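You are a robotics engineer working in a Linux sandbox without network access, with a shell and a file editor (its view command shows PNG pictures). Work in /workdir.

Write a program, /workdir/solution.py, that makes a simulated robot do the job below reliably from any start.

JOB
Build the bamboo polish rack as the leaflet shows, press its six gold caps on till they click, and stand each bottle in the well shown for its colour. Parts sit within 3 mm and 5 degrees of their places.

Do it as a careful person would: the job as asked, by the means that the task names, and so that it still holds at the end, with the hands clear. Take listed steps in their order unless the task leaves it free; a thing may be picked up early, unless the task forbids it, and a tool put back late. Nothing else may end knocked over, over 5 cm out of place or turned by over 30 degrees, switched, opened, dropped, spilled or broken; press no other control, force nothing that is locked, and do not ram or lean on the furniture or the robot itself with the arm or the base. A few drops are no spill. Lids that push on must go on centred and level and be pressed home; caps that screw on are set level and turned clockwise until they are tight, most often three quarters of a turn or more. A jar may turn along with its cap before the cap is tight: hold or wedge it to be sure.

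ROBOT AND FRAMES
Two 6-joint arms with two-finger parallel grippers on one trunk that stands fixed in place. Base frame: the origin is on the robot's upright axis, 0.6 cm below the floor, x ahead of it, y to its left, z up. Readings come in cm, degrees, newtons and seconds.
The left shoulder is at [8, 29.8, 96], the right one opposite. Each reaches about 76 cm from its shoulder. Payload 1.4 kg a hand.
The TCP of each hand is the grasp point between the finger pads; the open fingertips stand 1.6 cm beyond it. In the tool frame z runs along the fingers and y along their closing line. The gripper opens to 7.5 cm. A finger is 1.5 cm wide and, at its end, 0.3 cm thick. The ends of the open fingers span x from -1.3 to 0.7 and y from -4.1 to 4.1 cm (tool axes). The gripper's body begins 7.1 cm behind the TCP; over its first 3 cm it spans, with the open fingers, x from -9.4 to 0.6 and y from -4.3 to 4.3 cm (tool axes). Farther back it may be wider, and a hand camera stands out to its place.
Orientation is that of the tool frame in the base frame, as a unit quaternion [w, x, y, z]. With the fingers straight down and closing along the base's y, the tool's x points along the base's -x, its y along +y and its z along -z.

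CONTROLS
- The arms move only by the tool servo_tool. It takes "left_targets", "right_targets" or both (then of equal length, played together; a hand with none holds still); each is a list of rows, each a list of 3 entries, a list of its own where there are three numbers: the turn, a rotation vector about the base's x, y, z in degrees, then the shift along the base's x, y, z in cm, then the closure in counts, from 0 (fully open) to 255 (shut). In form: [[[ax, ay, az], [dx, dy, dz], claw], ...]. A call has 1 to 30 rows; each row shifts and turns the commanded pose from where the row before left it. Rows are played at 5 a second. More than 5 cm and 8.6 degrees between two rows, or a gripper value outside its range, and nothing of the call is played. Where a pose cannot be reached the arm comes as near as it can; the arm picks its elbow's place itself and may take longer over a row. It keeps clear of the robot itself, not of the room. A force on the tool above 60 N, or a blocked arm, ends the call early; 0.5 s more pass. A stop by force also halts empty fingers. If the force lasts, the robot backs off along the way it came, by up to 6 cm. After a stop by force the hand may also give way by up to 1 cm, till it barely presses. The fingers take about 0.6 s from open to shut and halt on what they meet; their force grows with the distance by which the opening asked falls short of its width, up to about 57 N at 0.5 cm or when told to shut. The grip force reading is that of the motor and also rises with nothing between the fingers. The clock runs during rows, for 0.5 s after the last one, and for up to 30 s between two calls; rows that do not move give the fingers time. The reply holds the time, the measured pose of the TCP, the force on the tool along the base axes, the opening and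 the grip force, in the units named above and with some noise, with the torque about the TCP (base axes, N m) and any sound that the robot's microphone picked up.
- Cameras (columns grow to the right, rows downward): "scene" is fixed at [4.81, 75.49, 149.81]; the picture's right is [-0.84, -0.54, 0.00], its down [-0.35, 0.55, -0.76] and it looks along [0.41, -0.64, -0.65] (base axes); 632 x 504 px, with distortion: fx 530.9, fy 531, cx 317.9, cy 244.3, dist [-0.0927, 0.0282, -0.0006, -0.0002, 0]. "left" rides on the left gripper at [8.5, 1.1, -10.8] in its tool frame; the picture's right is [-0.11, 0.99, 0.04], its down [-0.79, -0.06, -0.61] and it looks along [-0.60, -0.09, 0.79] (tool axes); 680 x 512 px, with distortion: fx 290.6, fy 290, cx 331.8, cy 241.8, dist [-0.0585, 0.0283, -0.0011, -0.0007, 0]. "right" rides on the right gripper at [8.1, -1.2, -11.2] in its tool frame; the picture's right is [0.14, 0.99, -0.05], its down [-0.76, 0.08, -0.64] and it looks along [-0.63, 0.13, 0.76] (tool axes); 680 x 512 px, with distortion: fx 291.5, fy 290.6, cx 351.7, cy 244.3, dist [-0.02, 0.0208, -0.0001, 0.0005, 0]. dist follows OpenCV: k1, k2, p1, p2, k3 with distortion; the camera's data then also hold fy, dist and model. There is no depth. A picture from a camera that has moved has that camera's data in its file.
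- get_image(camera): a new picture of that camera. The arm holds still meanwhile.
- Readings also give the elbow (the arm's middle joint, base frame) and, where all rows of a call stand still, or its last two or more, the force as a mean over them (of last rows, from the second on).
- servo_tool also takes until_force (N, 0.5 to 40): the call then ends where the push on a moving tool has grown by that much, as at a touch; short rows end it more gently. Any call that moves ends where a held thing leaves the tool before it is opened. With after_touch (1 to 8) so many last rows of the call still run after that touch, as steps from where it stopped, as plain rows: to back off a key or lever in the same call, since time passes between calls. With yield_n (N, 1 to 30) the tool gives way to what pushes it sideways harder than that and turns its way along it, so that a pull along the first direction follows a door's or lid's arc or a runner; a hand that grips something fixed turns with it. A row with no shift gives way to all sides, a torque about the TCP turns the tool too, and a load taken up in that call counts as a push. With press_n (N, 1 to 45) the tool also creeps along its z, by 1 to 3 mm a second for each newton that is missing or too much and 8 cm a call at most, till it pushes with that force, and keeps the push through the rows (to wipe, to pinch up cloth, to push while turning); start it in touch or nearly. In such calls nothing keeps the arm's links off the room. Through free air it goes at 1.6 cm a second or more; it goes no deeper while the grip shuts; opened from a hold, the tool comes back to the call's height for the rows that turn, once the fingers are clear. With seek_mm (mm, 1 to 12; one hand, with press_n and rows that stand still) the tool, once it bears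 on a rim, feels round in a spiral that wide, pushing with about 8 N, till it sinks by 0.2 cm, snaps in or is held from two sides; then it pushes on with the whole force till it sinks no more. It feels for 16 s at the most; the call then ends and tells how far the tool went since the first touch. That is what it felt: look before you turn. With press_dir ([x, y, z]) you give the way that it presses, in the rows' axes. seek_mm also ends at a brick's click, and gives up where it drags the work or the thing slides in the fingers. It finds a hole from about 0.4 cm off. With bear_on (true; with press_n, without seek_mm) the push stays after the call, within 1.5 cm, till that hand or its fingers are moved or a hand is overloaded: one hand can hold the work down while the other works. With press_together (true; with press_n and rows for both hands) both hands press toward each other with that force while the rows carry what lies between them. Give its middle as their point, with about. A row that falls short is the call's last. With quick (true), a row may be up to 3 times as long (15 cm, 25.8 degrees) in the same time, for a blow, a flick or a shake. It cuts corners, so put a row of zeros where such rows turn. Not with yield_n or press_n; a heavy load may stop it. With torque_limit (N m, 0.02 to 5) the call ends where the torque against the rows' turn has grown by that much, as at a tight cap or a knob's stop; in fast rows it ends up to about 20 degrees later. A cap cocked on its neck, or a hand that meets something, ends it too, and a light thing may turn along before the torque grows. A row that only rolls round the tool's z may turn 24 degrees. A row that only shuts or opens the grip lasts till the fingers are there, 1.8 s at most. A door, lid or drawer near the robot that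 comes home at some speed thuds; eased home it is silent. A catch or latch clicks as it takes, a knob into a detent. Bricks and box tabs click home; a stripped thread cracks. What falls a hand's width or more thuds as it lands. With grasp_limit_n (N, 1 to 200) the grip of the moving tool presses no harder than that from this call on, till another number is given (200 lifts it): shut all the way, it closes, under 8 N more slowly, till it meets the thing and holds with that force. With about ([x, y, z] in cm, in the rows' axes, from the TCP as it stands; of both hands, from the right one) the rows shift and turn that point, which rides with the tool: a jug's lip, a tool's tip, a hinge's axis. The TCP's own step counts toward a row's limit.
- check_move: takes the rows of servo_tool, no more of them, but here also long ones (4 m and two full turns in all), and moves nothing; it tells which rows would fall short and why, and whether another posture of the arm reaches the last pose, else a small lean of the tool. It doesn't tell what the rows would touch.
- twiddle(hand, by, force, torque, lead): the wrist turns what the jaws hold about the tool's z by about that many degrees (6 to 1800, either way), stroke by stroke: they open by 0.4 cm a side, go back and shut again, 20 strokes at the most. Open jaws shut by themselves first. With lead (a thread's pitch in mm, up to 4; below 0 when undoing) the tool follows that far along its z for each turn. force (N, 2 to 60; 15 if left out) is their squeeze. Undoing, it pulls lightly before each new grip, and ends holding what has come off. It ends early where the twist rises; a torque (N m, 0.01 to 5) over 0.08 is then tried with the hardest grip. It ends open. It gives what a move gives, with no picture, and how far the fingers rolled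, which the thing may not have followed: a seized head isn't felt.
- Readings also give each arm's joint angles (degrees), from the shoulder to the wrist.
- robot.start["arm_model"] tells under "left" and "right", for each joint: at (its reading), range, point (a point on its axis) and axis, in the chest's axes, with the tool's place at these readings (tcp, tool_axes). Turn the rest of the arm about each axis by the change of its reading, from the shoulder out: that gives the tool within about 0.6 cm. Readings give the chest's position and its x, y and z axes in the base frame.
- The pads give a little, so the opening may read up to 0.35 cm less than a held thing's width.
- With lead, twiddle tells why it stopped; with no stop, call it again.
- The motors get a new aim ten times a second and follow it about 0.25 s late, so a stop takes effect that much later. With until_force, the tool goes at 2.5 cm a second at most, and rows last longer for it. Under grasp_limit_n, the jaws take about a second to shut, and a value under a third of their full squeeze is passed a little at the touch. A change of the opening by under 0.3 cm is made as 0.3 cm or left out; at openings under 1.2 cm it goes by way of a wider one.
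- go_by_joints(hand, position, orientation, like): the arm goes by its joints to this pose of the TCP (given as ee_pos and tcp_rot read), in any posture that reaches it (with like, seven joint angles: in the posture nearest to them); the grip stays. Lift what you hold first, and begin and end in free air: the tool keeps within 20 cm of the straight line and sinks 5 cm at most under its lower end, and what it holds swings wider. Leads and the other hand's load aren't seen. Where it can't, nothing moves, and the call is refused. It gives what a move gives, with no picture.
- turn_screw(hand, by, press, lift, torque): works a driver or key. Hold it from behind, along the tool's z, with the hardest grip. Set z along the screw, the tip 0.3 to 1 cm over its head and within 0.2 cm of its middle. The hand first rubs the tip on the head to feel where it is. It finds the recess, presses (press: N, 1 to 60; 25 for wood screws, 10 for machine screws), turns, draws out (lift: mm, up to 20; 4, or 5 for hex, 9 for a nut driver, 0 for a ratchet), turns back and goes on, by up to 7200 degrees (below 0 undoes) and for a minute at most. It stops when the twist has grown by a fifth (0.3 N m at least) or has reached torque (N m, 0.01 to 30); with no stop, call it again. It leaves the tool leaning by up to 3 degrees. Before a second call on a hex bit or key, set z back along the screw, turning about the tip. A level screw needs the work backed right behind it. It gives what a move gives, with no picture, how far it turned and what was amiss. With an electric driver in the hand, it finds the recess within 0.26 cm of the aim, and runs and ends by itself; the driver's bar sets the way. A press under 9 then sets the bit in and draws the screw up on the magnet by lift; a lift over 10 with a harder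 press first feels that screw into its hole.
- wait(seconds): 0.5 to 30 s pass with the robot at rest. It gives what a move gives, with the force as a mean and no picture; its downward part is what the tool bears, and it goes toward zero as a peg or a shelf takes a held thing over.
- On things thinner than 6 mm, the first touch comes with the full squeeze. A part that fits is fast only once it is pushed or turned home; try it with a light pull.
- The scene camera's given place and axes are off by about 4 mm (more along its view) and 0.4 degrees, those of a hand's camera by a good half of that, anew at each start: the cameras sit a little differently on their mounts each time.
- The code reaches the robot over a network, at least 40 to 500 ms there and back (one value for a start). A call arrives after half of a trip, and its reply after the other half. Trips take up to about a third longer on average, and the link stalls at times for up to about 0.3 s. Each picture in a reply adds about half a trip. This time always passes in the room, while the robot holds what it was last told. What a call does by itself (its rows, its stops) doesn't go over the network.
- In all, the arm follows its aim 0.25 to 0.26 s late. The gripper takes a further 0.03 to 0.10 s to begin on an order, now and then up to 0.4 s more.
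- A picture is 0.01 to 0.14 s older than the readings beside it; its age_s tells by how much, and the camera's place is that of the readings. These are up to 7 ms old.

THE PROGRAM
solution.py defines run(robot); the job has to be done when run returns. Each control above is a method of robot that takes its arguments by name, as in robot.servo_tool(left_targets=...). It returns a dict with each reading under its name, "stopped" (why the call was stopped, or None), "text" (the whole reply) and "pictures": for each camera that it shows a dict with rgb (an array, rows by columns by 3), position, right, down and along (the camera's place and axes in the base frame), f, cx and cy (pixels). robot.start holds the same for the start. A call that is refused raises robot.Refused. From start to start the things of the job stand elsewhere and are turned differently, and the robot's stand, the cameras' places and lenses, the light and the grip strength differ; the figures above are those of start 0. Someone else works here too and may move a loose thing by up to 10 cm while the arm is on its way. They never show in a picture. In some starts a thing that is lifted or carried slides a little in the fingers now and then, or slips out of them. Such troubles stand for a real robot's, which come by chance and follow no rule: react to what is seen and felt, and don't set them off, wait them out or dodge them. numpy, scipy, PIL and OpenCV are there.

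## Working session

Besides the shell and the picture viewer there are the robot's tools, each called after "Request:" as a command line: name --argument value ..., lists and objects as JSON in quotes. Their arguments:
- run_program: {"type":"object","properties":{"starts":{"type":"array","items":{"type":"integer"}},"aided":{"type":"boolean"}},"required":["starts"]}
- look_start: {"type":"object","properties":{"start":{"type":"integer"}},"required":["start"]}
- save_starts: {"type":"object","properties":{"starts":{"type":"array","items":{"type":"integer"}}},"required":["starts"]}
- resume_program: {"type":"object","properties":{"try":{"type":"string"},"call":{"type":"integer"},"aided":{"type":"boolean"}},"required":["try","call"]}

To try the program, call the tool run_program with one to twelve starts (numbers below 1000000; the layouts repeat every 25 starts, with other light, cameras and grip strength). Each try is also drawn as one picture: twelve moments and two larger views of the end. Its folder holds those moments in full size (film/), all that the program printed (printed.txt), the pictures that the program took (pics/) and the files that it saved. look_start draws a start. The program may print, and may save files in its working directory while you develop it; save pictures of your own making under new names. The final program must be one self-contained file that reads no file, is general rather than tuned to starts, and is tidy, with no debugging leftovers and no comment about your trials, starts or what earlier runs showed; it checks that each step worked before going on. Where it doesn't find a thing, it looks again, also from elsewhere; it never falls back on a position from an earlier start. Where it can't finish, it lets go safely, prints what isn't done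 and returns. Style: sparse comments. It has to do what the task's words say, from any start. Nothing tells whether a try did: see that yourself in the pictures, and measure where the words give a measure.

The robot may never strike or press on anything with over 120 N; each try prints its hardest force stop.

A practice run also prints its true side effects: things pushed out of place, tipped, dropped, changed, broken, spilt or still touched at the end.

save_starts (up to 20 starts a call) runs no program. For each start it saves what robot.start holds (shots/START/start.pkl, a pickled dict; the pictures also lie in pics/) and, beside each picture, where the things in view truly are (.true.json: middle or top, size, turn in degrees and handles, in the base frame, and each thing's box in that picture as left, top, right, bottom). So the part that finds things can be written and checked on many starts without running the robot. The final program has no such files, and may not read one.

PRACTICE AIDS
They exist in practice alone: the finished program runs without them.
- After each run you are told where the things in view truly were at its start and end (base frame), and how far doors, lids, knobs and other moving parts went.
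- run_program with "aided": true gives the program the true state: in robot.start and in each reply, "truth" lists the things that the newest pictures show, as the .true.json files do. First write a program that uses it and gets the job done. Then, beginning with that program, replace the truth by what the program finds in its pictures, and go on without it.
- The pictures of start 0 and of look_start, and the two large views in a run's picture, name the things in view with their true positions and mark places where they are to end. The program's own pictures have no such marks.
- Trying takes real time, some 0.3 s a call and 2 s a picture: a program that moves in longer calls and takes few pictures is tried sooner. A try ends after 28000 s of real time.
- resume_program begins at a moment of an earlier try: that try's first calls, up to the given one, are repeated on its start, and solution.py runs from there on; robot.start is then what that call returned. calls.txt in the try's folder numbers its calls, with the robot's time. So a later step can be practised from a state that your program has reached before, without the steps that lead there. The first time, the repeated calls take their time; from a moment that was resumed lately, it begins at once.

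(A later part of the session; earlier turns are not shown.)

```bash
cd /workdir && sed -n 186,200p parts/d_world.py; cat parts/e_leaflet.py parts/f_arm.py
```

```text
    def visible_outline(self, view, shape, T, placed, held=False):
        """Local points, pixels and pixel normals of the edges that the view should show."""
        eye = view.pose[:3, 3]
        points, tangents = shape.outline(apply(inv(T), eye) / self.scale)
        points = points * self.scale
        seen = inv(view.pose) @ T
        uv = view.project(apply(seen, points))
        keep = view.at(view.barely_clear if held and shape is CAP else view.clear, uv)
        keep[keep] = ~self.hidden(apply(T, points[keep]), eye, placed)
        points, uv = points[keep], uv[keep]
        normal = unit(view.project(apply(seen, points + 0.02 * tangents[keep])) - uv)[:, ::-1] * (1, -1)
        return points, uv, normal

    def agreement(self, shape, poses, views, outlines=None, blur=3.0, masks=None):


# ---------------------------------------------------------------- the leaflet

PLAN_CORNERS = np.array([(-1, 1, 0), (1, 1, 0), (1, -1, 0), (-1, -1, 0)]) * (4.1, 3.13, 0)


def brown_quads(view):
    """Corners of four-sided brown patches: top left, top right, bottom right, bottom left."""
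    brown = cv2.morphologyEx((view.paint("wood") > 0).astype(np.uint8), cv2.MORPH_CLOSE, np.ones((3, 3)))
    for contour in cv2.findContours(brown, cv2.RETR_LIST, cv2.CHAIN_APPROX_NONE)[0]:
        if cv2.contourArea(contour) < 500:
            continue
        hull = cv2.convexHull(contour)
        corners = cv2.approxPolyDP(hull, 0.04 * cv2.arcLength(hull, True), True)[:, 0].astype(np.float32)
        if len(corners) != 4 or not 0.9 < cv2.contourArea(contour) / cv2.contourArea(corners) < 1.15:
            continue
        rim = contour[:, 0] + 4 * unit(contour[:, 0] - corners.mean(0))
        if np.mean(view.at(view.paint("wood"), rim) < 0) < 0.93:
            continue
        if cv2.contourArea(corners, True) < 0:
            corners = corners[::-1]
        rise = (unit(view.rays(corners)) @ view.pose[:3, :3].T)[:, 2]
        yield np.roll(corners, -np.argmax(rise + np.roll(rise, -1)), 0)


class Plan:
    """A sighting of the leaflet's view from above: its pose, and the nine colours from the back row to the front."""

    def __init__(self, view, corners):
        square = np.float32([(0, 0), (236, 0), (236, 180), (0, 180)])
        flat = cv2.warpPerspective(view.rgb, cv2.getPerspectiveTransform(corners, square), (237, 181), flags=cv2.INTER_CUBIC)
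        y, x = np.mgrid[-24:25, -24:25]
        radius = np.hypot(x, y)
        rim, wood = np.abs(radius - 15.5) < 2, (np.abs(radius - 22) < 2) & (np.abs(y) < 18)
        red = np.log(flat[..., 0] + 4.0)
        contrast = cv2.filter2D(red, -1, wood / wood.sum() - rim / rim.sum())
        rings, self.tones = [], []
        for row, column in itertools.product((37, 90, 143), (66, 118, 170)):
            window = contrast[row - 6:row + 7, column - 6:column + 7]
            down, right = np.array(np.unravel_index(window.argmax(), window.shape)) - 6 + (row, column)
            rings.append(window.max())
            self.tones.append(tone_of(flat[down - 24:down + 25, right - 24:right + 25][radius < 11].mean(0)) - view.grey)
        self.clarity = min(rings)
        self.pixels = cv2.contourArea(corners)
        _, turn, offset = cv2.solvePnP(PLAN_CORNERS, view.rays(corners)[:, :2].copy(), np.eye(3), None, flags=cv2.SOLVEPNP_IPPE)
        self.pose = view.pose @ pose(cv2.Rodrigues(turn)[0], offset[:, 0])


def tone_of(rgb):
    r, g, b = np.log(np.asarray(rgb, float) + 4)
    return np.array([r - g, g - b, max(r, g, b)])


def find_plans(views):
    plans = [Plan(view, corners) for view in views for corners in brown_quads(view)]
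    plans = [plan for plan in plans if plan.clarity > 0.1 and plan.pose[0, 2] < -0.6 and 1 < plan.pose[2, 3] < 14]
    return sorted(plans, key=lambda plan: -plan.clarity * plan.pixels ** 0.5)


def bottle_tone(world, bottle, views):
    """The colour of a bottle's body, from the side that each view faces."""
    T = world.place_of(bottle)
    placed = [(thing.shape, world.place_of(thing)) for thing in world.standing()]
    around = np.vstack([ring((0, 0, z), 1.4, 24)[:, :3] for z in (1.0, 1.5, 2.0, 2.5)])
    points = apply(T, around * world.scale)
    tones = []
    for view in views:
        eye = view.pose[:3, 3]
        facing = (unit(around * (1, 1, 0)) @ T[:3, :3].T * unit(eye - points)).sum(1) > 0.3
        uv = view.pixels(points[facing & ~world.hidden(points, eye, placed)])
        uv = uv[view.at(view.clear, uv)]
        if len(uv) > 8 and np.linalg.norm(eye - T[:3, 3]) < 55:
            tones.append(tone_of(np.median(view.at(view.rgb, uv), 0)) - view.grey)
    return np.median(tones, 0) if tones else None


def colour_features(tones):
    """Hue and saturation as a point in a disc, and how pale the colour is; alike for print and paint."""
    red, yellow, light = np.array(tones).T
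    rgb = np.exp(np.c_[red, 0 * red, -yellow])
    rgb /= rgb.max(1, keepdims=True)
    hue = unit(np.c_[rgb @ (1, -0.5, -0.5), rgb @ (0, 0.866, -0.866)])
    saturation = 1 - rgb.min(1)
    saturation /= np.median(saturation)
    pale = light + np.log(rgb.mean(1))
    return np.c_[hue * np.minimum(saturation / 0.6, 1)[:, None], 0.4 * saturation, 0.15 * (pale - pale.mean()) / pale.std()]


def match_colours(shown, painted):
    """For each colour on the leaflet, the index of the bottle that has it."""
    cost = ((colour_features(shown)[:, None] - colour_features(painted)) ** 2).sum(2)
    return linear_sum_assignment(cost)[1]


# ---------------------------------------------------------------- moving the arms

STIFFNESS = np.array([80, 80, 80, 10, 10, 10.0])
FRICTION = np.array([0.12, 0.24, 0.18, 0.13, 0.11, 0.15])
FULL_OPENING = 7.5
PLATFORM = Shape("platform", 360, {}, [], [((-30, -44, 79), (15.8, 44, 86))])
LEAFLET = Shape("leaflet", 360, {}, [], [((-34, -7, -1), (10, 28, 0))])
WALL = Shape("wall", 360, {}, [], [((0, -20, 0), (100, 0, 80))])


class Trouble(Exception):
    """A step went wrong; the job looks again and has another try."""


def camera_pose(picture):
    u, _, v = np.linalg.svd(np.array([picture["right"], picture["down"], picture["along"]], float).T)
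    return pose(u @ v, picture["position"])


def hand_balls(width, bracket):
    """Balls (x, y, z, radius) in the tool frame that outline fingers, body and camera."""
    balls = []
    for z in (1.5, 1.0, 0.3, -0.4, -1.1, -1.9, -2.7, -3.5, -4.4, -5.3, -6.2):
        far, out = np.interp(-z, (-1.6, 1, 5.3, 7.1), (-0.5, -2.3, -7.1, -8.6)), np.interp(-z, (-1.6, 1, 5.3), (0.3, 0.75, 2.4))
        for x, y in itertools.product(np.linspace(far + 0.1, 0.5, 2 + int(-far / 0.9)), (0.1, out - 0.1)):
            balls += [(x, side * (width / 2 + y), z, 0.1) for side in (-1, 1)]
    body = lattice(np.linspace(-8.4, -0.4, 6), np.linspace(-3.5, 3.5, 5), [-7.3], [1.0])
    motor = lattice([-HAND_OFFSET], [0], (-11, -14, -17), [3.8])
    return np.vstack([balls, body, motor, [(*apply(bracket, (0, 0, -1)), 1.8), (4, 0, -12.5, 1.8)]])


class Arm:
    def __init__(self, robot, world, hand):
        self.robot, self.world, self.hand = robot, world, hand
        self.held, self.clicks = None, 0
        self.lag, self.trend = np.zeros(6), np.zeros(6)
        self.read(robot.start)
        self.aim, self.command = self.q, fk(hand, self.q)
        self.claw = self.counts(self.width)
        self.home = ik(hand, pose(tool_rot(0, 0), mount_of(hand) + (17, 0, 1)))

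    @staticmethod
    def counts(width):
        return int(np.clip(255 * (1 - width / FULL_OPENING), 0, 255))

    def read(self, reply):
        self.reply = reply
        self.clicks += any(sound in reply["text"] for sound in ("snap", "click"))
        self.q = ik(self.hand, read_pose(reply, self.hand))
        self.width = reply[self.hand + "_grip_width"]

    def tool(self):
        return self.world.tool(self.hand, self.q)

    def play(self, path, pushes=itertools.repeat(0)):
        """Follows these joint readings, one row each where the step allows it, making up for sag and friction."""
        rows = []
        for q, push in zip(path, pushes):
            self.trend, self.aim = np.clip(self.trend + (q - self.aim) / 0.15, -1, 1), q
            T = fk(self.hand, q + self.lag + FRICTION * self.trend + push)
            turn, step = rotvec(T[:3, :3] @ self.command[:3, :3].T), T[:3, 3] - self.command[:3, 3]
            count = 1 + int(max(np.linalg.norm(turn) / 8.4, np.linalg.norm(step) / 4.8))
            rows += [[(turn / count).tolist(), (step / count).tolist(), self.claw]] * count
            self.command = T
        for first in range(0, len(rows), 30):
            self.read(self.robot.servo_tool(**{self.hand + "_targets": rows[first:first + 30]}))
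            if self.reply["stopped"]:
                self.aim, self.command = self.q, fk(self.hand, self.q)
                raise Trouble(f"the {self.hand} arm was stopped: {self.reply['stopped']}")

    def glide(self, waypoints, pace=1.0, learn=0.3):
        """Moves through free air along straight lines in joint space, easing in and out."""
        corners = np.array([self.q, *waypoints])
        dense = np.vstack([np.linspace(a, b, 8, endpoint=False) for a, b in zip(corners, corners[1:])] + [corners[-1]])
        poses = [fk(self.hand, q) for q in dense]
        steps = np.array([twist_of(inv(A) @ B) for A, B in zip(poses, poses[1:])])
        effort = np.r_[0, np.cumsum(np.maximum(np.linalg.norm(steps[:, :3], axis=1) / 8, np.linalg.norm(steps[:, 3:], axis=1) / 4))]
        count = int(np.ceil(effort[-1] / pace + 1.4))
        speed = np.minimum(1, np.minimum((np.arange(count) + 1) / 2, (count - np.arange(count)) / 3))
        marks = np.cumsum(np.r_[speed, 0]) / speed.sum() * effort[-1]
        self.play(np.array([np.interp(marks, effort, column) for column in dense.T]).T)
        miss = corners[-1] - self.q
        if np.abs(miss[:3]).max() > 2.5:
            note("resync", self.hand, miss)  # dev
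            self.command = fk(self.hand, self.q + self.lag)
        else:
            self.lag = np.clip(self.lag + learn * miss * (np.abs(miss) < 1.5), -2, 2)

    def joints(self, T):
        q = self.world.joints(self.hand, T, rounds=6)
        if not within_limits(q, -3):
            raise Trouble(f"a pose is out of the {self.hand} arm's reach")
        return q

    def slide(self, T, pace=0.5, learn=0.7):
        """Moves the tool along a straight line."""
        start = self.tool()
        self.glide([self.joints(blend(start, T, share)) for share in (1 / 3, 2 / 3, 1)], pace, learn)

    def trim(self, tolerance):
        """Takes out what is left of the last move's error."""
        for _ in range(3):
            miss = (fk(self.hand, self.aim) - fk(self.hand, self.q))[:3, 3]
            note("  trim", miss)  # dev
            if np.linalg.norm(miss * (1, 1, 0.7)) < tolerance:
                break
            self.play([self.aim] * 2)
            self.lag = np.clip(self.lag + 0.8 * (self.aim - self.q), -2, 2)

    def push_for(self, q, force, point):
        """How far the soft joints must be overdriven at q to exert a force at a point of the tool frame."""
        here = apply(self.world.tool(self.hand, q), point)
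        levers = np.array([apply(self.world.tool(self.hand, q + 0.01 * e), point) - here for e in np.eye(6)]) / RAD
        return levers @ force / STIFFNESS / RAD

    def grip(self, width, **options):
        if self.counts(width) != self.claw:
            self.claw = self.counts(width)
            self.read(self.robot.servo_tool(**{self.hand + "_targets": [[[0, 0, 0], [0, 0, 0], self.claw]]}, **options))

    def snap(self):
        """A picture taken with the arm at rest."""
        for _ in range(4):
            picture = self.robot.get_image(camera=self.hand)["pictures"][self.hand]
            before, self.q = self.q, ik(self.hand, camera_pose(picture) @ inv(self.world.brackets[self.hand]))
            if np.abs(twist_of(inv(fk(self.hand, before)) @ fk(self.hand, self.q))[3:]).max() < 0.08:
                break
            note("resnap", self.q - before)  # dev
        return View(self.hand, picture, self.q, self.width)

    def look(self):
        view = self.snap()
        self.world.age(self.held)
        self.world.track(view)
        saw(self.world, view)  # dev
        return view

    def clearance(self, configurations, width, load=None, ignore=(), extra=(), floor=0.0, tips=0.0):
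        """For each configuration, the gap between the arm with its load (shape, pose in the tool) and all else."""
        world = self.world
        balls = hand_balls(width, world.bracket(self.hand))
        if load:
            balls = np.vstack([balls, np.c_[apply(load[1], load[0].skin * world.scale), np.zeros(len(load[0].skin))]])
        radii = np.r_[balls[:, 3] - tips * (balls[:, 2] > 0.5), 4.0, 4.0, 4.0]
        points = []
        for q in configurations:
            _, fore, _, _, tool = world.links(self.hand, q)
            points.append(np.vstack([apply(tool, balls[:, :3]), apply(fore, np.outer((1, 0.75, 0.5), UP * FOREARM))]))
        points = np.vstack(points)
        radii = np.tile(radii, len(configurations))
        gap = points[:, 2] - radii - floor
        solids = [(thing.shape, world.place_of(thing), world.scale) for thing in world.standing() if thing not in ignore]
        solids += [(shape, T, world.scale) for shape, T in extra] + [(shape, T, 1.0) for shape, T in world.fixtures()]
        for shape, T, scale in solids:
            near = np.linalg.norm(points - apply(T, shape.middle * scale), axis=1) - radii < shape.radius + 3
            if near.any():
                gap[near] = np.minimum(gap[near], shape.distance(apply(inv(T), points[near]) / scale) * scale - radii[near])
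        return np.minimum(gap.reshape(len(configurations), -1).min(1), 3)

    def lifted(self, q, height):
        """A configuration with the hand about that much higher."""
        higher = ik(self.hand, raised(fk(self.hand, q), height))
        if higher is None or higher[2] < LOW_LIMIT[2]:
            swing = height / np.linalg.norm((fk(self.hand, q)[:3, 3] - mount_of(self.hand))[:2]) / RAD
            higher = q + swing * np.array([0, -1, 0, 0.5, 0, 0])
        return np.clip(higher, LOW_LIMIT, HIGH_LIMIT)

    def travel(self, goal):
        """Goes to a configuration, passing over whatever stands between."""
        load = self.held and (self.held.shape, self.held.local)
        heights = [self.world.tool(self.hand, q)[2, 3] for q in (self.q, goal)]
        ends = self.clearance([self.q, goal], self.width, load)
        best = None
        for level in (0, 11, 15, 19, 23, 27):
            way = [self.q] + [self.lifted(q, level - z) for q, z in zip((self.q, goal), heights) if level > z + 0.5] + [goal]
            samples = np.vstack([np.linspace(a, b, 3 + int(np.abs(b - a).max() / 2.5)) for a, b in zip(way, way[1:])])
            away = np.array([np.abs(samples - end).max(1) for end in (self.q, goal)])
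            wanted = np.minimum(2.2, (ends[:, None] - 0.4 + 0.06 * away).min(0))
            spare = (self.clearance(samples, self.width, load) - wanted).min()
            if best is None or spare > best[0]:
                best = spare, way
            if spare >= 0:
                break
        if best[0] < -1.5:
            raise Trouble(f"the {self.hand} arm has no free way")
        self.glide(best[1][1:], 0.85 if self.held else 1.0)

    def park(self):
        if np.abs(self.q - self.home).max() > 3:
            self.travel(self.home)

    def viewpoint(self, target, distance, tilt, swing=0.0, roll=0.0):
        """A free configuration, if there is one, from which the camera sees the target past the fingers."""
        offset = target - mount_of(self.hand)
        R = tool_rot(np.arctan2(offset[1], offset[0]) / RAD + swing, tilt, roll)
        for farther in (0, 3, 6, 10, 15):
            eye = target - (distance + farther) * R @ (-np.sin(22 * RAD), 0, np.cos(22 * RAD))
            q = self.world.joints(self.hand, pose(R, eye - R @ self.world.bracket(self.hand)[:3, 3]))
            if within_limits(q) and self.clearance([q], self.width, floor=2.0)[0] > 2.5:
                return q
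        return None

    def look_at(self, target, ways):
        views = []
        for way in ways:
            q = self.viewpoint(target, *way)
            if q is not None:
                self.travel(q)
                views.append(self.look())
        return views
```

```bash
cd /workdir && cat parts/g_survey.py parts/h_plan.py
```

```text
# ---------------------------------------------------------------- looking over the table

TABLE_AREA = (14, 86, -66, 70)
KIT = {SHELF: 3, SIDE: 2, BOTTLE: 9, CAP: 6}
# Azimuth and heading (both toward the middle), radius and tilt of the hand.
SURVEY = {"left": [(0, 0, 17, 10), (0, -30, 21, 20), (-30, 15, 21, 20), (-28, 45, 32, 20), (8, 70, 40, 12),
                   (14, 5, 43, 20), (30, 30, 41, 10), (48, 0, 36, 5), (35, 45, 29, 5), (10, 10, 24, 0)],
          "right": [(0, 0, 26, 0), (10, -45, 38, 10), (3, -10, 43, 20), (3, 45, 38, 10),
                    (14, 5, 43, 20), (30, 30, 41, 10), (48, 0, 36, 5), (35, 45, 29, 5)]}
# Distance, tilt, swing and roll of closer looks.
CLOSE_LOOKS = [(27, 0, 0, 55), (28, 22, -40, 0), (28, 25, 0, 0), (28, 22, 40, 0), (27, 0, 0, -55)]


def spots_in(area, step):
    return lattice(np.arange(area[0], area[1], step), np.arange(area[2], area[3], step), [0])


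def level(T, height=None):
    return pose(rz(yaw_of(T)), (T[0, 3], T[1, 3], T[2, 3] if height is None else height))


class Bench:
    """The two arms and what they know of the table."""

    def __init__(self, robot):
        start = robot.start
        brackets = {hand: inv(read_pose(start, hand)) @ camera_pose(start["pictures"][hand]) for hand in SIGN}
        self.world = World(brackets, table_height=74.5)
        self.arms = {hand: Arm(robot, self.world, hand) for hand in SIGN}
        self.base = self.room = None

    def use(self, hand):
        """Hands the middle of the table to one arm."""
        for arm in self.arms.values():
            if arm.hand != hand:
                arm.park()
        return self.arms[hand]

    def sweep(self, hand, turn=0.0):
        arm, inward, views = self.use(hand), -SIGN[hand], []
        arm.grip(FULL_OPENING)
        for azimuth, heading, radius, tilt in SURVEY[hand]:
            place = mount_of(hand) + rz(inward * (azimuth + turn)) @ (radius, 0, 3)
            arm.travel(np.clip(ik(hand, pose(tool_rot(inward * (heading - 2 * turn), tilt), place)), LOW_LIMIT, HIGH_LIMIT))
            views.append(arm.snap())
        return views

    def learn_table_colour(self, views):
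        spots = lattice(np.arange(32, 52), np.arange(-35, 35), [0])
        for hand in SIGN:
            tones = []
            for view in views:
                if view.hand == hand:
                    self.world.locate(view)
                    uv = view.pixels(spots)
                    tones.append(view.at(view.tones(), uv[view.at(view.clear, uv)]))
            tones, grey = np.vstack(tones), np.zeros(3)
            for tint in (0.3, 0.2, 0.12):
                grey = np.median(tones[np.linalg.norm((tones - grey)[:, :2], axis=1) < tint], 0)
            self.world.grey[hand] = grey
        for view in views:
            self.world.locate(view)

    def find_base(self, views):
        """Finds the base with arms that are not yet calibrated, and calibrates both on it."""
        world, best = self.world, {}
        for view in views:
            world.locate(view)
            for T, score in world.search(BASE, [view], BASE.rests, 1, spots_in((25, 70, -35, 35), 1.0), (3, 3, 4, 1, 1, 1), (0.7, 0.45)):
                score += 0.5 * view.at(view.clear, view.pixels(apply(T, BASE.skin))).mean()
                if score > best.get(view.hand, [1.3])[0]:
                    best[view.hand] = score, level(T, 0), view
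        note("base", [(round(s, 2), T[:3, 3]) for s, T, _ in best.values()])  # dev
        if len(best) < 2:
            return False
        for _, T, first in sorted(best.values(), key=lambda sighting: -sighting[0]):
            self.base = self.base or world.add(BASE, T if T[0, 1] > 0 else T @ pose(rz(180)), on_table(2, 4))
            for view in sorted(views, key=lambda view: np.abs(view.q - first.q).sum()):
                if view.hand == first.hand:
                    world.observe(view)
        return True

    def find_kit(self, views):
        world = self.world
        self.find_leaflet(views)
        for shape, count in KIT.items():
            missing = count - len(world.all(shape))
            if not missing:
                continue
            for view in views:
                world.locate(view)
            cells = spots_in(TABLE_AREA, 0.4)
            if not shape.period:
                self.map_table(views)
                cells = cells[self.room_at(cells) > -2.5]
            for T, score in world.search(shape, views, shape.rests[:1], missing, cells, least=(0.3, 0.47 if shape is CAP else 0.55)):
                note("found", shape.name, T[:3, 3], round(yaw_of(T)), round(score, 2))  # dev
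                thing = world.add(shape, level(T, shape.rests[0][2, 3] * world.scale), on_table(0.3, 2))
                if shape is SIDE:
                    thing.in_holder = True
                    world.loosen(thing, np.array([0.5, 0.5, 0, 0, 0, 0.05]))
            if shape in (SIDE, CAP):
                world.fade(2)
                for view in views:
                    world.observe(view)
        return all(len(world.all(shape)) == count for shape, count in KIT.items())

    def map_table(self, views):
        """For each centimetre of the table, the distance to its edge or to anything that isn't of the kit."""
        world = self.world
        xs, ys = np.arange(*TABLE_AREA[:2]), np.arange(*TABLE_AREA[2:])
        cells = lattice(xs, ys, [0])
        placed = [(thing.shape, world.place_of(thing)) for thing in world.standing()]
        bare, other = np.zeros((2, len(cells)))
        for view in views:
            world.locate(view)
            known = view.cover([apply(inv(view.pose) @ T, hull * world.scale) for shape, T in placed for hull in shape.hulls], 3)
            votes = view.votes("table", cells, ~known)
            bare, other = bare + (votes > 0), other + (votes < 0)
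        free = bare > 0.5 * other
        for shape, T in placed:
            if shape is not SIDE:
                free |= shape.distance(apply(inv(T), cells) / world.scale) < 1.5
        free = np.pad(ndimage.median_filter(free.reshape(len(xs), len(ys)), 3), 1)
        patches = ndimage.label(ndimage.binary_opening(free, np.ones((3, 3))))[0]
        free &= ndimage.binary_dilation(patches == np.bincount(patches[patches > 0]).argmax(), iterations=2)
        self.room = np.where(free, ndimage.distance_transform_edt(free) - 0.5, 0.5 - ndimage.distance_transform_edt(~free))[1:-1, 1:-1]

    def room_at(self, points):
        return ndimage.map_coordinates(self.room, (points[:, :2] - TABLE_AREA[::2]).T, order=1, cval=-5)

    def find_leaflet(self, views):
        for view in views:
            self.world.locate(view)
        plans = find_plans(views)[:3]
        self.world.furniture = [(LEAFLET, plan.pose) for plan in plans[:1]]
        return plans

    def read_leaflet(self, views):
        """The nine colours that the leaflet shows, or None."""
        plans = self.find_leaflet(views)
        for ways in ([(24, 30), (22, 35, 15), (24, 25, -15)], [(30, 40), (30, 20, 20), (26, 30, -20)]):
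            target = plans[0].pose[:3, 3] if plans else self.base.local[:3, 3] + (12, 0, 10)
            views = views + self.use("right").look_at(target, ways)
            plans = self.find_leaflet(views)
            if len(plans) == 3 and plans[0].clarity > 0.25:
                break
        return np.median([plan.tones for plan in plans], 0) if plans else None

    def survey(self):
        """Finds the kit, and gives the bottles in the leaflet's order."""
        world, views = self.world, []
        for turn in (0, 6, -5):
            views = views[-18:] + self.sweep("left", turn) + self.sweep("right", turn)
            keep("sweep", self, views)  # dev
            if not world.grey:
                self.learn_table_colour(views)
            if (self.base or self.find_base(views)) and self.find_kit(views):
                break
        else:
            raise Trouble("the whole kit wasn't found")
        self.map_table(views)
        rightmost = min(apply(thing.local, thing.shape.skin)[:, 1].min() for thing in world.things)
        world.right_limit = min(-43, rightmost - 7)
        painted = [bottle_tone(world, bottle, views) for bottle in world.all(BOTTLE)]
        shown = self.read_leaflet(views)
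        if shown is None or any(tone is None for tone in painted):
            raise Trouble("the colours couldn't be read")
        for bottle, tone in zip(world.all(BOTTLE), painted):
            bottle.colour = tone
        for hand in ("right", "left"):
            self.use(hand).look_at(self.base.local[:3, 3], CLOSE_LOOKS)
        self.shown = shown  # dev
        return [world.all(BOTTLE)[k] for k in match_colours(shown, painted)]


# ---------------------------------------------------------------- choosing how to carry a part

RELAY_COST = 4.0


class Hold:
    """A way to grip a part: the tool's pose in the part's frame, with the pads' middle at the given point."""

    def __init__(self, R, point, width, cost, floor=0.2, precise=True):
        tips = lattice((-0.5, 0.6), (-width / 2 - 0.5, width / 2 + 0.5), [1.6 - PAD]) @ R.T
        self.point = np.array([point[0], point[1], max(point[2], floor - tips[:, 2].min())])
        self.tool = pose(R, self.point - PAD * R[:, 2])
        self.width, self.cost, self.precise = width, cost, precise
        self.opening = min(width + 1.5, FULL_OPENING)


def holds(shape, s):
    if shape is SIDE:
        for heading, tilt in itertools.product((90, -90), range(-10, 51, 10)):
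            for cost, point in enumerate([(0, 2.3, 3.7), (0, 4.6, 5.8), (0, -1, 3.4)]):
                yield Hold(tool_rot(heading, tilt), np.array(point) * s, 1.2 * s, cost / 2 + ((tilt - 15) / 25) ** 2)
        for heading, tilt in itertools.product((0, 180), range(-60, 71, 10)):
            yield Hold(tool_rot(heading, tilt), (0, 5 * s, 0), 5 * s, 1.5 + ((tilt - 10) / 25) ** 2, 5.6 * s, -20 <= tilt <= 40)
    elif shape is SHELF:
        for x, tilt in itertools.product((0, -2.5, 2.5, -5, -7.5), range(0, 41, 10)):
            for skew in (0, -6, 6) if tilt < 30 else (0,):
                cost = (x / 3) ** 2 + ((tilt - 8) / 25) ** 2 + abs(skew)
                yield Hold(rx(skew) @ tool_rot(0, tilt), (x * s, 0, 0), 4.7 * s, cost, 0.25, abs(x) < 6 and not skew)
    elif shape is CAP:
        for tilt in (-50, -36, -20, 0, 12, 24, 34, 42, 47, 51, 60):
            yield Hold(tool_rot(0, tilt), (0, 0, 0.75), 1.6 * s, ((tilt - 12) / 22) ** 2, 0.2, -25 < tilt < 45)
        for roll in (-15, 15):
            yield Hold(tool_rot(0, 54, roll), (0, 0, 0.75), 1.6 * s, 8, 0.1, False)
    else:
        for tilt in (-60, -45, -20, 0, 12, 24, 36, 48, 62):
            yield Hold(tool_rot(0, tilt), (0, 0, 5.2 * s), 1.55 * s, ((tilt - 12) / 30) ** 2)


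def variants(shape, T):
    """The poses in which a part looks as it does at T."""
    if not shape.period and abs(T[2, 2]) < 0.7:
        T = T @ pose(rz(np.arctan2(T[2, 1], T[2, 0]) / RAD))
    return [T @ pose(rz(turn)) for turn in range(0, 360, shape.period or 15)]


def strain(q):
    """How awkward a configuration is."""
    if not within_limits(q):
        return np.inf
    spare = np.minimum(q - LOW_LIMIT, HIGH_LIMIT - q)
    return 2 * (np.maximum(0, 1 - spare / (10, 10, 30, 10, 10, 10)) ** 2).sum() + (q[4] / 50) ** 2 + (q[5] / 150) ** 2


class Stop:
    """One end of a carry: an arm with a hold on the part at pose T, which it comes to from a height above."""

    def __init__(self, arm, hold, T, height, cost):
        self.arm, self.hold, self.T, self.height, self.cost = arm, hold, T, height, cost


class Planner:
    def __init__(self, bench):
        self.bench, self.world = bench, bench.world

    def stop(self, arm, thing, hold, T, entry=None):
        """The best way for this arm and hold to get at the part at pose T. The entry is the motion from T to where fitting starts."""
        world, shape, best, bound = self.world, thing.shape, None, np.inf
        top = apply(T, shape.skin * world.scale)[:, 2].max()
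        options = [(strain(world.joints(arm.hand, U @ hold.tool)), U) for U in variants(shape, T)]
        for cost, U in sorted(options, key=lambda option: option[0]):
            if cost >= bound:
                break
            height = max(3.5, top + 2 - apply(U, hold.point)[2])
            moves = [shift(0, 0, h) for h in (0, 1.5, height)] + ([] if entry is None else [entry, raised(entry, 3.5)])
            way = [world.joints(arm.hand, move @ U @ hold.tool) for move in moves]
            if not all(within_limits(q, 0 if entry is None else 2) for q in way):
                continue
            gap = arm.clearance(way[:3], hold.opening, ignore=[thing], extra=[(shape, U)], floor=-0.6, tips=0.5).min()
            cost = max([cost] + [strain(q) for q in way[3:4]]) + 4 * max(0, 1 - gap / 0.9) ** 2
            if gap > 0.3 and cost < bound:
                best, bound = Stop(arm, hold, U, height, cost), cost
        return best

    def stops(self, thing, T, choices, entry=None):
        stops = [self.stop(arm, thing, hold, T, entry) for arm in self.bench.arms.values() for hold in choices]
        return sorted(filter(None, stops), key=lambda stop: stop.cost + stop.hold.cost)

    def free_poses(self, thing, rest):
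        """Poses on the table or the bare base where a part can be put down with room round it, and how cramped each is."""
        world, shape, s = self.world, thing.shape, self.world.scale
        rest = pose(rest[:3, :3], rest[:3, 3] * s)
        period = shape.period if abs(rest[2, 2]) > 0.9 else 360
        poses = np.array([shift(*spot) @ pose(rz(yaw)) @ rest for spot in spots_in((22, 60, -36, 42), 2.0)
                          for yaw in range(0, period or 1, 30)])
        points = apply_all(poses, shape.skin[::1 + len(shape.skin) // 40] * s).reshape(-1, 3) * (1, 1, 0) + 0.6 * UP
        room = self.bench.room_at(points) - 1
        for other in world.standing():
            if other is not thing and not other.carrier:
                room = np.minimum(room, other.shape.distance(apply(inv(other.local), points) / s) * s)
        room = room.reshape(len(poses), -1).min(1)
        found = [(T, max(0, 4 - gap) / 3) for T, gap in zip(poses, room) if gap > 1.2]
        if shape is SIDE:
            found += [(self.bench.base.local @ pose(rz(yaw), (x, 0, BASE_TOP * s)) @ rest, 0.2)
                      for x in (-2, 2) for yaw in (-30, 0, 30, 150, 180, 210)]
        return found

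    def relay(self, thing, firsts, lasts, rest, bound):
        """The cheapest place to put a part down between one of the first holds and one of the last."""
        world, options = self.world, []
        poses = self.free_poses(thing, rest)
        poses = [poses[k] for k in np.random.default_rng(0).permutation(len(poses))[:600 if thing.shape.period else 70]] + poses[-12:]

        def rough(stops, T):
            ways = variants(thing.shape, T)[::1 if thing.shape.period else 3]
            costs = [stop.cost + stop.hold.cost + min(strain(world.joints(stop.arm.hand, U @ stop.hold.tool)) for U in ways)
                     for stop in stops]
            return (min(costs), stops[np.argmin(costs)]) if stops else (0, None)

        for T, cramped in poses:
            (cost, first), (further, last) = rough(firsts, T), rough(lasts, T)
            options.append((cost + further + cramped, cramped, T, first, last))
        best = None
        for cost, cramped, T, first, last in sorted(options, key=lambda option: option[0])[:60]:
            if cost >= bound:
                break
            ends = [(stop, self.stop(stop.arm, thing, stop.hold, T)) for stop in (first, last) if stop]
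            if all(there for _, there in ends):
                cost = cramped + sum(stop.cost + stop.hold.cost + there.cost for stop, there in ends)
                if cost < bound:
                    best, bound = ends[0], cost
        return best

    def carry(self, thing, seat):
        """The next carry toward the seat: where to pick, where to put, and whether that is the seat itself."""
        choices = list(holds(thing.shape, self.world.scale))
        firsts = self.stops(thing, self.world.place_of(thing), choices)
        lasts = self.stops(thing, seat, [hold for hold in choices if hold.precise], entry_motion(thing.shape, seat, self.world.scale))
        if not firsts or not lasts:
            raise Trouble(f"a {thing.shape.name}{chr(39) + 's place' if firsts else ''} can't be reached")
        direct = [(a.cost + a.hold.cost + 1.5 * b.cost, a, b) for a in firsts for b in lasts if (a.arm, a.hold) == (b.arm, b.hold)]
        cost, pick, put = min(direct, key=lambda option: option[0], default=(np.inf, None, None))
        if cost > RELAY_COST + 1:
            few = [[stop for arm in self.bench.arms.values() for stop in [stop for stop in stops if stop.arm is arm][:count]]
                   for stops, count in ((firsts, 4), (lasts, 2))]
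            relay = self.relay(thing, *few, pose(), cost - RELAY_COST)
            for rest in (pose(), thing.shape.rests[-1]):
                if not relay and not pick:
                    relay = self.relay(thing, few[0], [], rest, np.inf)
            if relay:
                return *relay, False
        if not pick:
            raise Trouble(f"there is no way to bring a {thing.shape.name} to its place")
        return pick, put, True
```

```bash
cd /workdir && cat parts/i_fit.py parts/j_job.py parts/z_dev.py x_job.py x_press.py
```

```text
# ---------------------------------------------------------------- fitting parts by feel

class Fitting:
    """Guides the held part about its seat: a turn about the pivot, an offset and a force, all in the seat's axes."""

    def __init__(self, arm, seat, T, pivot, turn, offset):
        self.arm, self.seat, self.seated, self.pivot = arm, seat, inv(seat) @ T, np.array(pivot, float)
        self.state = {"turn": turn, "offset": offset, "force": (0, 0, 0), "at": pivot}
        self.path, self.pushes = [], []

    def target(self, turn, offset):
        return self.seat @ shift(*offset) @ about(rot(turn), self.pivot) @ self.seated @ inv(self.arm.held.local)

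    def tool(self):
        return self.target(self.state["turn"], self.state["offset"])

    def then(self, rows, **changes):
        before = np.array(list(self.state.values()), float)
        self.state.update(changes)
        for turn, offset, force, at in np.linspace(before, np.array(list(self.state.values())), rows + 1)[1:]:
            self.path.append(self.arm.joints(self.target(turn, offset)))
            point = apply(self.arm.held.local @ inv(self.seated), at)
            self.pushes.append(self.arm.push_for(self.path[-1], self.seat[:3, :3] @ force, point))
        return self

    def go(self):
        """Plays the stages so far and gives the part's pose against the seat."""
        path, pushes, self.path, self.pushes = self.path, self.pushes, [], []
        self.arm.play(path, pushes)
        off = inv(self.seat) @ self.arm.tool() @ self.arm.held.local @ inv(self.seated)
        note("  at", rotvec(off[:3, :3]), apply(off, self.pivot) - self.pivot, "F", self.arm.reply[self.arm.hand + "_force"], "asked", *self.state.values())  # dev
        return off


def side_entry(s):
    return np.array([0, 7.5 * s, 0]), (-6, 7, 0), (-0.25, -0.55, (BASE_TOP - SLOT_FLOOR) * s)


def fit_side(fitting, s):
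    """The back corner finds the slot's wall, sinks, finds the slot's end, and the rest follows it in."""
    depth = (BASE_TOP - SLOT_FLOOR) * s
    fitting.then(3, offset=(-0.25, -0.55, depth)).then(2, force=(0, 0, -1.5))
    fitting.then(4, offset=(0.05, -0.55, depth - 0.3), force=(1.5, 0, -1.5))
    off = fitting.then(5, turn=(-6, 0, 0), offset=(0, -0.5, 0.2), force=(0, 0, -0.5)).go()
    if apply(off, fitting.pivot)[2] > depth - 0.35:
        return False
    fitting.then(4, offset=(0, -0.05, 0.15), force=(0, 1.2, 0))
    fitting.then(8, turn=(0, 0, 0), offset=(0, 0, 0), force=(0, 1.0, -1.5), at=(0, 2, 0))
    off = fitting.then(3, force=(0, 0, -6), at=(0, 0, 0)).then(3, force=(0, 0, -1)).go()
    return apply(off, [fitting.pivot, -fitting.pivot])[:, 2].max() < 0.4


def shelf_entry(s):
    return np.zeros(3), (11, 0, 0), (0, -0.25, PEG_HEIGHT * s)


def fit_shelf(fitting, s):
    """Laid askew on the two pegs, the shelf is drawn back till their tips catch in its holes."""
    tip, holes = PEG_HEIGHT * s, [(-SLOT_X * s, 0, 0), (SLOT_X * s, 0, 0)]
    fitting.then(3, offset=(0, -0.25, tip)).then(2, force=(0, 0, -1.5))
    fitting.then(5, offset=(0, 0.1, tip - 0.2), force=(0, 1.6, -1.5))
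    off = fitting.then(6, turn=(0, 0, 0), offset=(0, 0, tip - 0.8), force=(0, 0.3, -1.5)).go()
    if apply(off, holes)[:, 2].max() > tip - 0.35:
        return False
    off = fitting.then(5, offset=(0, 0, 0), force=(0, 0, -1)).then(3, force=(0, 0, -6)).then(3, force=(0, 0, -1)).go()
    return apply(off, holes)[:, 2].max() < 0.4


def cap_entry(s):
    return np.zeros(3), (16, 0, 0), (0, -0.15, (PEG_HEIGHT - SHELF_TOP) * s)


def fit_cap(fitting, s):
    tip = (PEG_HEIGHT - SHELF_TOP) * s
    fitting.then(3, offset=(0, -0.15, tip)).then(2, force=(0, 0, -1.5))
    fitting.then(4, offset=(0, 0.1, tip - 0.2), force=(0, 1.5, -1.5))
    fitting.then(6, turn=(0, 0, 0), offset=(0, 0, tip - 0.6), force=(0, 0.3, -1.5)).go()
    clicks = fitting.arm.clicks
    off = fitting.then(3, offset=(0, 0, 0.2), force=(0, 0, -3)).go()
    if off[2, 3] > tip - 0.25:
        return False
    for force in range(8, 50, 5):
        fitting.then(2, force=(0, 0, -force)).go()
        if fitting.arm.clicks > clicks:
            break
    fitting.then(2 + force // 6, offset=(0, 0, 0), force=(0, 0, -1)).go()
    return True


def bottle_entry(s):
    return np.zeros(3), (0, 0, 0), (0, 0, (SHELF_TOP - WELL_FLOOR) * s)


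def fit_bottle(fitting, s):
    rim = (SHELF_TOP - WELL_FLOOR) * s
    off = fitting.then(3, offset=(0, 0, rim)).then(4, offset=(0, 0, 0)).then(2, force=(0, 0, -1.5)).go()
    return off[2, 3] < rim - 0.4


FITS = {SIDE: (side_entry, fit_side), SHELF: (shelf_entry, fit_shelf), CAP: (cap_entry, fit_cap), BOTTLE: (bottle_entry, fit_bottle)}


def entry_motion(shape, seat, s):
    pivot, turn, offset = FITS[shape][0](s)
    return seat @ shift(*offset) @ about(rot(turn), pivot) @ inv(seat)


# ---------------------------------------------------------------- the job

def between_pads(shape, local, point):
    """A part's pose in the tool once the closing fingers have centred and aligned it."""
    across = local[1, :3]
    across = unit(across * (1, 1, 0)) if not shape.period else np.round(across * (np.abs(across) == np.abs(across).max()) / np.abs(across).max())
    grip = apply(local, point)
    return shift(0, -grip[1], 0) @ about(rot(np.cross(local[:3, :3] @ across, (0, 1, 0)) / RAD), grip) @ local


class Job:
    def __init__(self, robot):
        self.bench = Bench(robot)
        self.world, self.planner = self.bench.world, Planner(self.bench)
        self.built = {}

    def peg(self, end, row, height):
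        """A point on a peg's axis, at a height above its step."""
        return apply(self.world.place_of(self.built[SIDE, end]), np.array([0, ROW_Y[row], STEP_TOP[row] + height]) * self.world.scale)

    def seat(self, place):
        """The pose that a part has to take, going by the parts that are already there."""
        shape, *index = place
        base, s = self.bench.base.local, self.world.scale
        if shape is SIDE:
            return base @ shift(index[0] * SLOT_X * s, 0, SLOT_FLOOR * s)
        if shape is SHELF:
            a, b = (self.peg(end, index[0], PEG_HEIGHT) for end in (-1, 1))
            return pose(rz(np.arctan2(*(b - a)[1::-1]) / RAD), (a + b) / 2 - UP * PEG_HEIGHT * s)
        if shape is CAP:
            return pose(base[:3, :3], self.peg(index[1], index[0], PEG_HEIGHT) - UP * (PEG_HEIGHT - SHELF_TOP) * s)
        return self.world.place_of(self.built[SHELF, index[0]]) @ shift(WELL_X[index[1]] * s, 0, WELL_FLOOR * s)

    def look(self, arm):
        return arm.look()

    def pick(self, thing, stop):
        arm, hold, world = self.bench.use(stop.arm.hand), stop.hold, self.world
        world.reframe(thing, inv(world.place_of(thing)) @ stop.T)
        arm.claw, arm.width = arm.counts(hold.opening), max(arm.width, hold.opening)
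        arm.travel(arm.joints(raised(stop.T @ hold.tool, stop.height)))
        self.look(arm)
        if thing.fit is not None and thing.fit < 0.3:
            raise Trouble(f"the {thing.shape.name} isn't where it was")
        arm.slide(world.place_of(thing) @ hold.tool)
        arm.trim(0.12)
        arm.grip(0)
        note("  grip", arm.width, hold.width, arm.reply[arm.hand + "_grasp_force"])  # dev
        if abs(arm.width - hold.width) > 0.4:
            raise Trouble(f"the {thing.shape.name} wasn't gripped")
        world.hand_over(thing, arm.hand, arm.hand, arm.q)
        world.constrain(thing, between_pads(thing.shape, thing.local, hold.point), (0, 1, 0, 1, 0, 1),
                        (0.4, 1.0, 0.4, 0.05, 0.04, 0.05), PAD * UP)
        arm.held = thing
        arm.slide(raised(arm.tool(), 3.5))
        self.look(arm)

    def release(self, arm, carrier, hold, height):
        thing = arm.held
        self.world.hand_over(thing, carrier, arm.hand, arm.q)
        self.world.loosen(thing, np.array([1, 1, 0.5, 0.06, 0.06, 0.08]))
        arm.held = None
        arm.grip(hold.opening)
        arm.slide(raised(arm.tool(), height), learn=0.3)

    def put_down(self, thing, stop):
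        arm = stop.arm
        fitting = Fitting(arm, shift(*stop.T[:3, 3]), stop.T, np.zeros(3), (0, 0, 0), (0, 0, 3))
        arm.travel(arm.joints(fitting.tool()))
        self.look(arm)
        fitting.then(3, offset=(0, 0, 0.5)).then(3, offset=(0, 0, 0)).then(1, force=(0, 0, -1)).go()
        self.release(arm, None, stop.hold, stop.height)
        self.look(arm)

    def insert(self, thing, place, stop):
        arm, s = stop.arm, self.world.scale
        entry, fit = FITS[thing.shape]
        pivot, turn, offset = entry(s)
        way = pose(rz(round(yaw_of(inv(self.seat(place)) @ stop.T) / 15) * 15))

        def poised(height):
            seat = self.seat(place)
            return Fitting(arm, seat, seat @ way, pivot, turn, offset + UP * height)

        arm.travel(arm.joints(poised(3.5).tool()))
        for _ in range(3):
            self.look(arm)
            arm.slide(poised(0.9).tool())
            self.look(arm)
            fitting = poised(0.6)
            arm.slide(fitting.tool())
            arm.trim(0.1)
            keep("fit", self, place, stop, fitting)  # dev
            fitted = fit(fitting, s)
            self.world.loosen(self.bench.base, on_table(0.15, 0.6))
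            if fitted:
                break
            arm.slide(raised(arm.tool(), 1.5), learn=0)
            arm.slide(poised(2).tool())
        else:
            raise Trouble(f"the {thing.shape.name} wouldn't go in")
        self.world.reframe(thing, inv(way))
        self.release(arm, self.bench.base, stop.hold, stop.height)
        self.look(arm)
        note("  seated", twist_of(inv(self.seat(place)) @ self.world.place_of(thing)), thing.fit)  # dev
        self.built[place] = thing

    def install(self, thing, place):
        while place not in self.built:
            pick, put, final = self.planner.carry(thing, self.seat(place))
            note("CARRY", thing.shape.name, place[1:], pick.arm.hand, "tilt", round(180 - lean_of(pick.hold.tool)), pick.hold.point, pick.cost, put.cost, final)  # dev
            self.pick(thing, pick)
            if final:
                self.insert(thing, place, put)
            else:
                self.put_down(thing, put)

    def loose(self, shape):
        return [thing for thing in self.world.all(shape) if thing not in self.built.values()]

    def places(self):
        yield from ((SIDE, end) for end in (1, -1))
        yield from ((SHELF, row) for row in range(3))
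        yield from ((CAP, row, end) for row in (2, 1, 0) for end in (-1, 1))
        yield from ((BOTTLE, row, column) for row in (2, 1, 0) for column in (2, 1, 0))

    def build(self):
        for place in self.places():
            if place in self.built:
                continue
            keep("step", self)  # dev
            if DEV.get("stop") == len(self.built): return  # dev
            if place[0] is BOTTLE:
                thing = self.bottles[3 * (2 - place[1]) + place[2]]
            else:
                thing = min(self.loose(place[0]), key=lambda thing: thing.local[0, 3])
            self.install(thing, place)


# ---------------------------------------------------------------- development only
import os, pickle, time, copy, sys, traceback
np.set_printoptions(precision=2, suppress=True, linewidth=200)
DEV = {"out": None, "n": 0, "t0": time.time(), "draw": True}


def note(*a):
    print(f"[{DEV['n']}]", *[round(float(x), 2) if isinstance(x, (float, np.floating)) else x for x in a], file=DEV["out"], flush=True)


class Recorder:
    def __init__(s, robot, n=0):
        s.robot, s.start, s.Refused = robot, robot.start, robot.Refused
        DEV["out"] = open("out.txt", "w"); DEV["n"] = n; s.log = open("calls.pkl", "wb"); s.put("start", {}, robot.start)
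    def put(s, name, kw, r):
        pickle.dump((DEV["n"], name, kw, dict(r, pictures={c: {k: v for k, v in p.items() if k != "rgb"} for c, p in r["pictures"].items()})), s.log); s.log.flush()
    def __getattr__(s, name):
        def call(**kw):
            DEV["n"] += 1
            r = getattr(s.robot, name)(**kw); s.put(name, kw, r)
            if name != "get_image":
                extra = [l for l in r["text"].split("\n") if l.strip() and not l.startswith(("left_", "right_", "chest", "clock", "left joints", "right joints", "stops so far"))]
                if extra: note("TEXT", extra)
            return r
        return call


class Pick(pickle.Pickler):
    def persistent_id(s, o):
        if isinstance(o, Shape): return ("shape", o.name)
        if isinstance(o, type) and globals().get(o.__name__) is o: return ("class", o.__name__)
        if type(o).__name__ in ("Recorder", "Replay", "Fake"): return ("robot", 0)
    def reducer_override(s, o):
        if isinstance(o, View): return object.__new__, (View,), dict(o.__dict__, cache={})
        return NotImplemented


class Fake: pass


def load(path, robot=Fake()):
    class U(pickle.Unpickler):
        def persistent_load(s, k):
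            if k[0] == "shape": return [v for v in globals().values() if isinstance(v, Shape) and v.name == k[1]][0]
            return globals()[k[1]] if k[0] == "class" else robot
    return U(open(path, "rb")).load()


def keep(tag, *state):
    if DEV["out"]:
        os.makedirs("state", exist_ok=True)
        with open(f"state/{DEV['n']:03d}_{tag}.pkl", "wb") as f: Pick(f).dump(state)


def overlay(w, view, z=1, mask=False):
    im = view.rgb[..., ::-1].copy()
    if mask: im[cv2.morphologyEx(view.clear.astype(np.uint8), cv2.MORPH_GRADIENT, np.ones((2, 2))) > 0] = (255, 100, 0)
    im = cv2.resize(im, None, fx=z, fy=z, interpolation=cv2.INTER_CUBIC); tool = view.pose @ inv(w.bracket(view.hand))
    th = [t for t in w.things if not t.lost and (t.carrier == view.hand or t.carrier not in SIGN)]
    pl = [(t.shape, w.place_of(t, tool)) for t in th]
    for t, (s, T) in zip(th, pl):
        p, uv, n = w.visible_outline(view, s, T, pl)
        if not len(uv): continue
        d, f = view.find_edges(uv, n, np.full(len(uv), 2.))
        for u, g in zip(uv, f & (abs(d) < 1.2)): cv2.circle(im, tuple((((u + .5) * z - .5) * 16).round().astype(int)), 10, (0, 255, 0) if g else (0, 0, 255), -1, cv2.LINE_AA, 4)
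    return im


def saw(w, view):
    bad = [f"{t.shape.name}{w.things.index(t)}:{t.fit:.2f}" for t in w.things if t.fit is not None and (t.fit < 0.4 or t.carrier in SIGN)]
    if bad: note("  fit", *bad)
    if DEV["out"] and DEV["draw"]:
        os.makedirs("ov", exist_ok=True); cv2.imwrite(f"ov/{DEV['n']:03d}.jpg", overlay(w, view), [1, 88])
STATE = None; STOP = None
def run(robot):
    DEV['stop'] = STOP
    try:
        if STATE:
            robot = Recorder(robot, int(os.path.basename(STATE).split('_')[0])); job = load('/workdir/runs/' + STATE, robot)[0]
        else:
            robot = Recorder(robot); job = Job(robot); job.bottles = job.bench.survey()
        job.build()
    except Exception: note(traceback.format_exc()); print('FAIL')
    keep('end', job)
    note('time', time.time() - DEV['t0'], time.process_time())
def run(robot):
    robot = Recorder(robot, 45); b, order = load('/workdir/runs/013_start5/state/045_survey.pkl', robot); w = b.world
    arm = b.arms['left']
    for local, tilt in (((-6, 0, 1.7), 12), ((4, 2, 1.7), 25)):
        p = apply(b.base.local, np.array(local) * w.scale); o = p - mount_of('left'); h = np.arctan2(o[1], o[0]) / RAD
        R = tool_rot(h, tilt); T = pose(R, p - R @ (0, 0, 1.65))
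        note('reach', np.hypot(*o[:2]), arm.joints(T))
        arm.claw = 255; arm.travel(arm.joints(raised(T, 3))); arm.slide(raised(T, 1)); arm.slide(raised(T, .2))
        last = 0
        try:
            for F in (2, 5, 10, 20, 30, 40, 20, 0):
                aims = [arm.pushing(T, -UP * f, p) for f in np.linspace(last, F, 6)[1:]]; last = F
                arm.play(aims + aims[-1:] * 2)
                note(F, 'force', arm.reply['left_force'], 'off', twist_of(inv(T) @ arm.tool()), 'cmd', arm.command[:3, 3] - fk('left', arm.q)[:3, 3])
        except Trouble as e: note(e)
        arm.slide(raised(T, 4)); arm.look()
        note(b.base.local[:3, 3])
```

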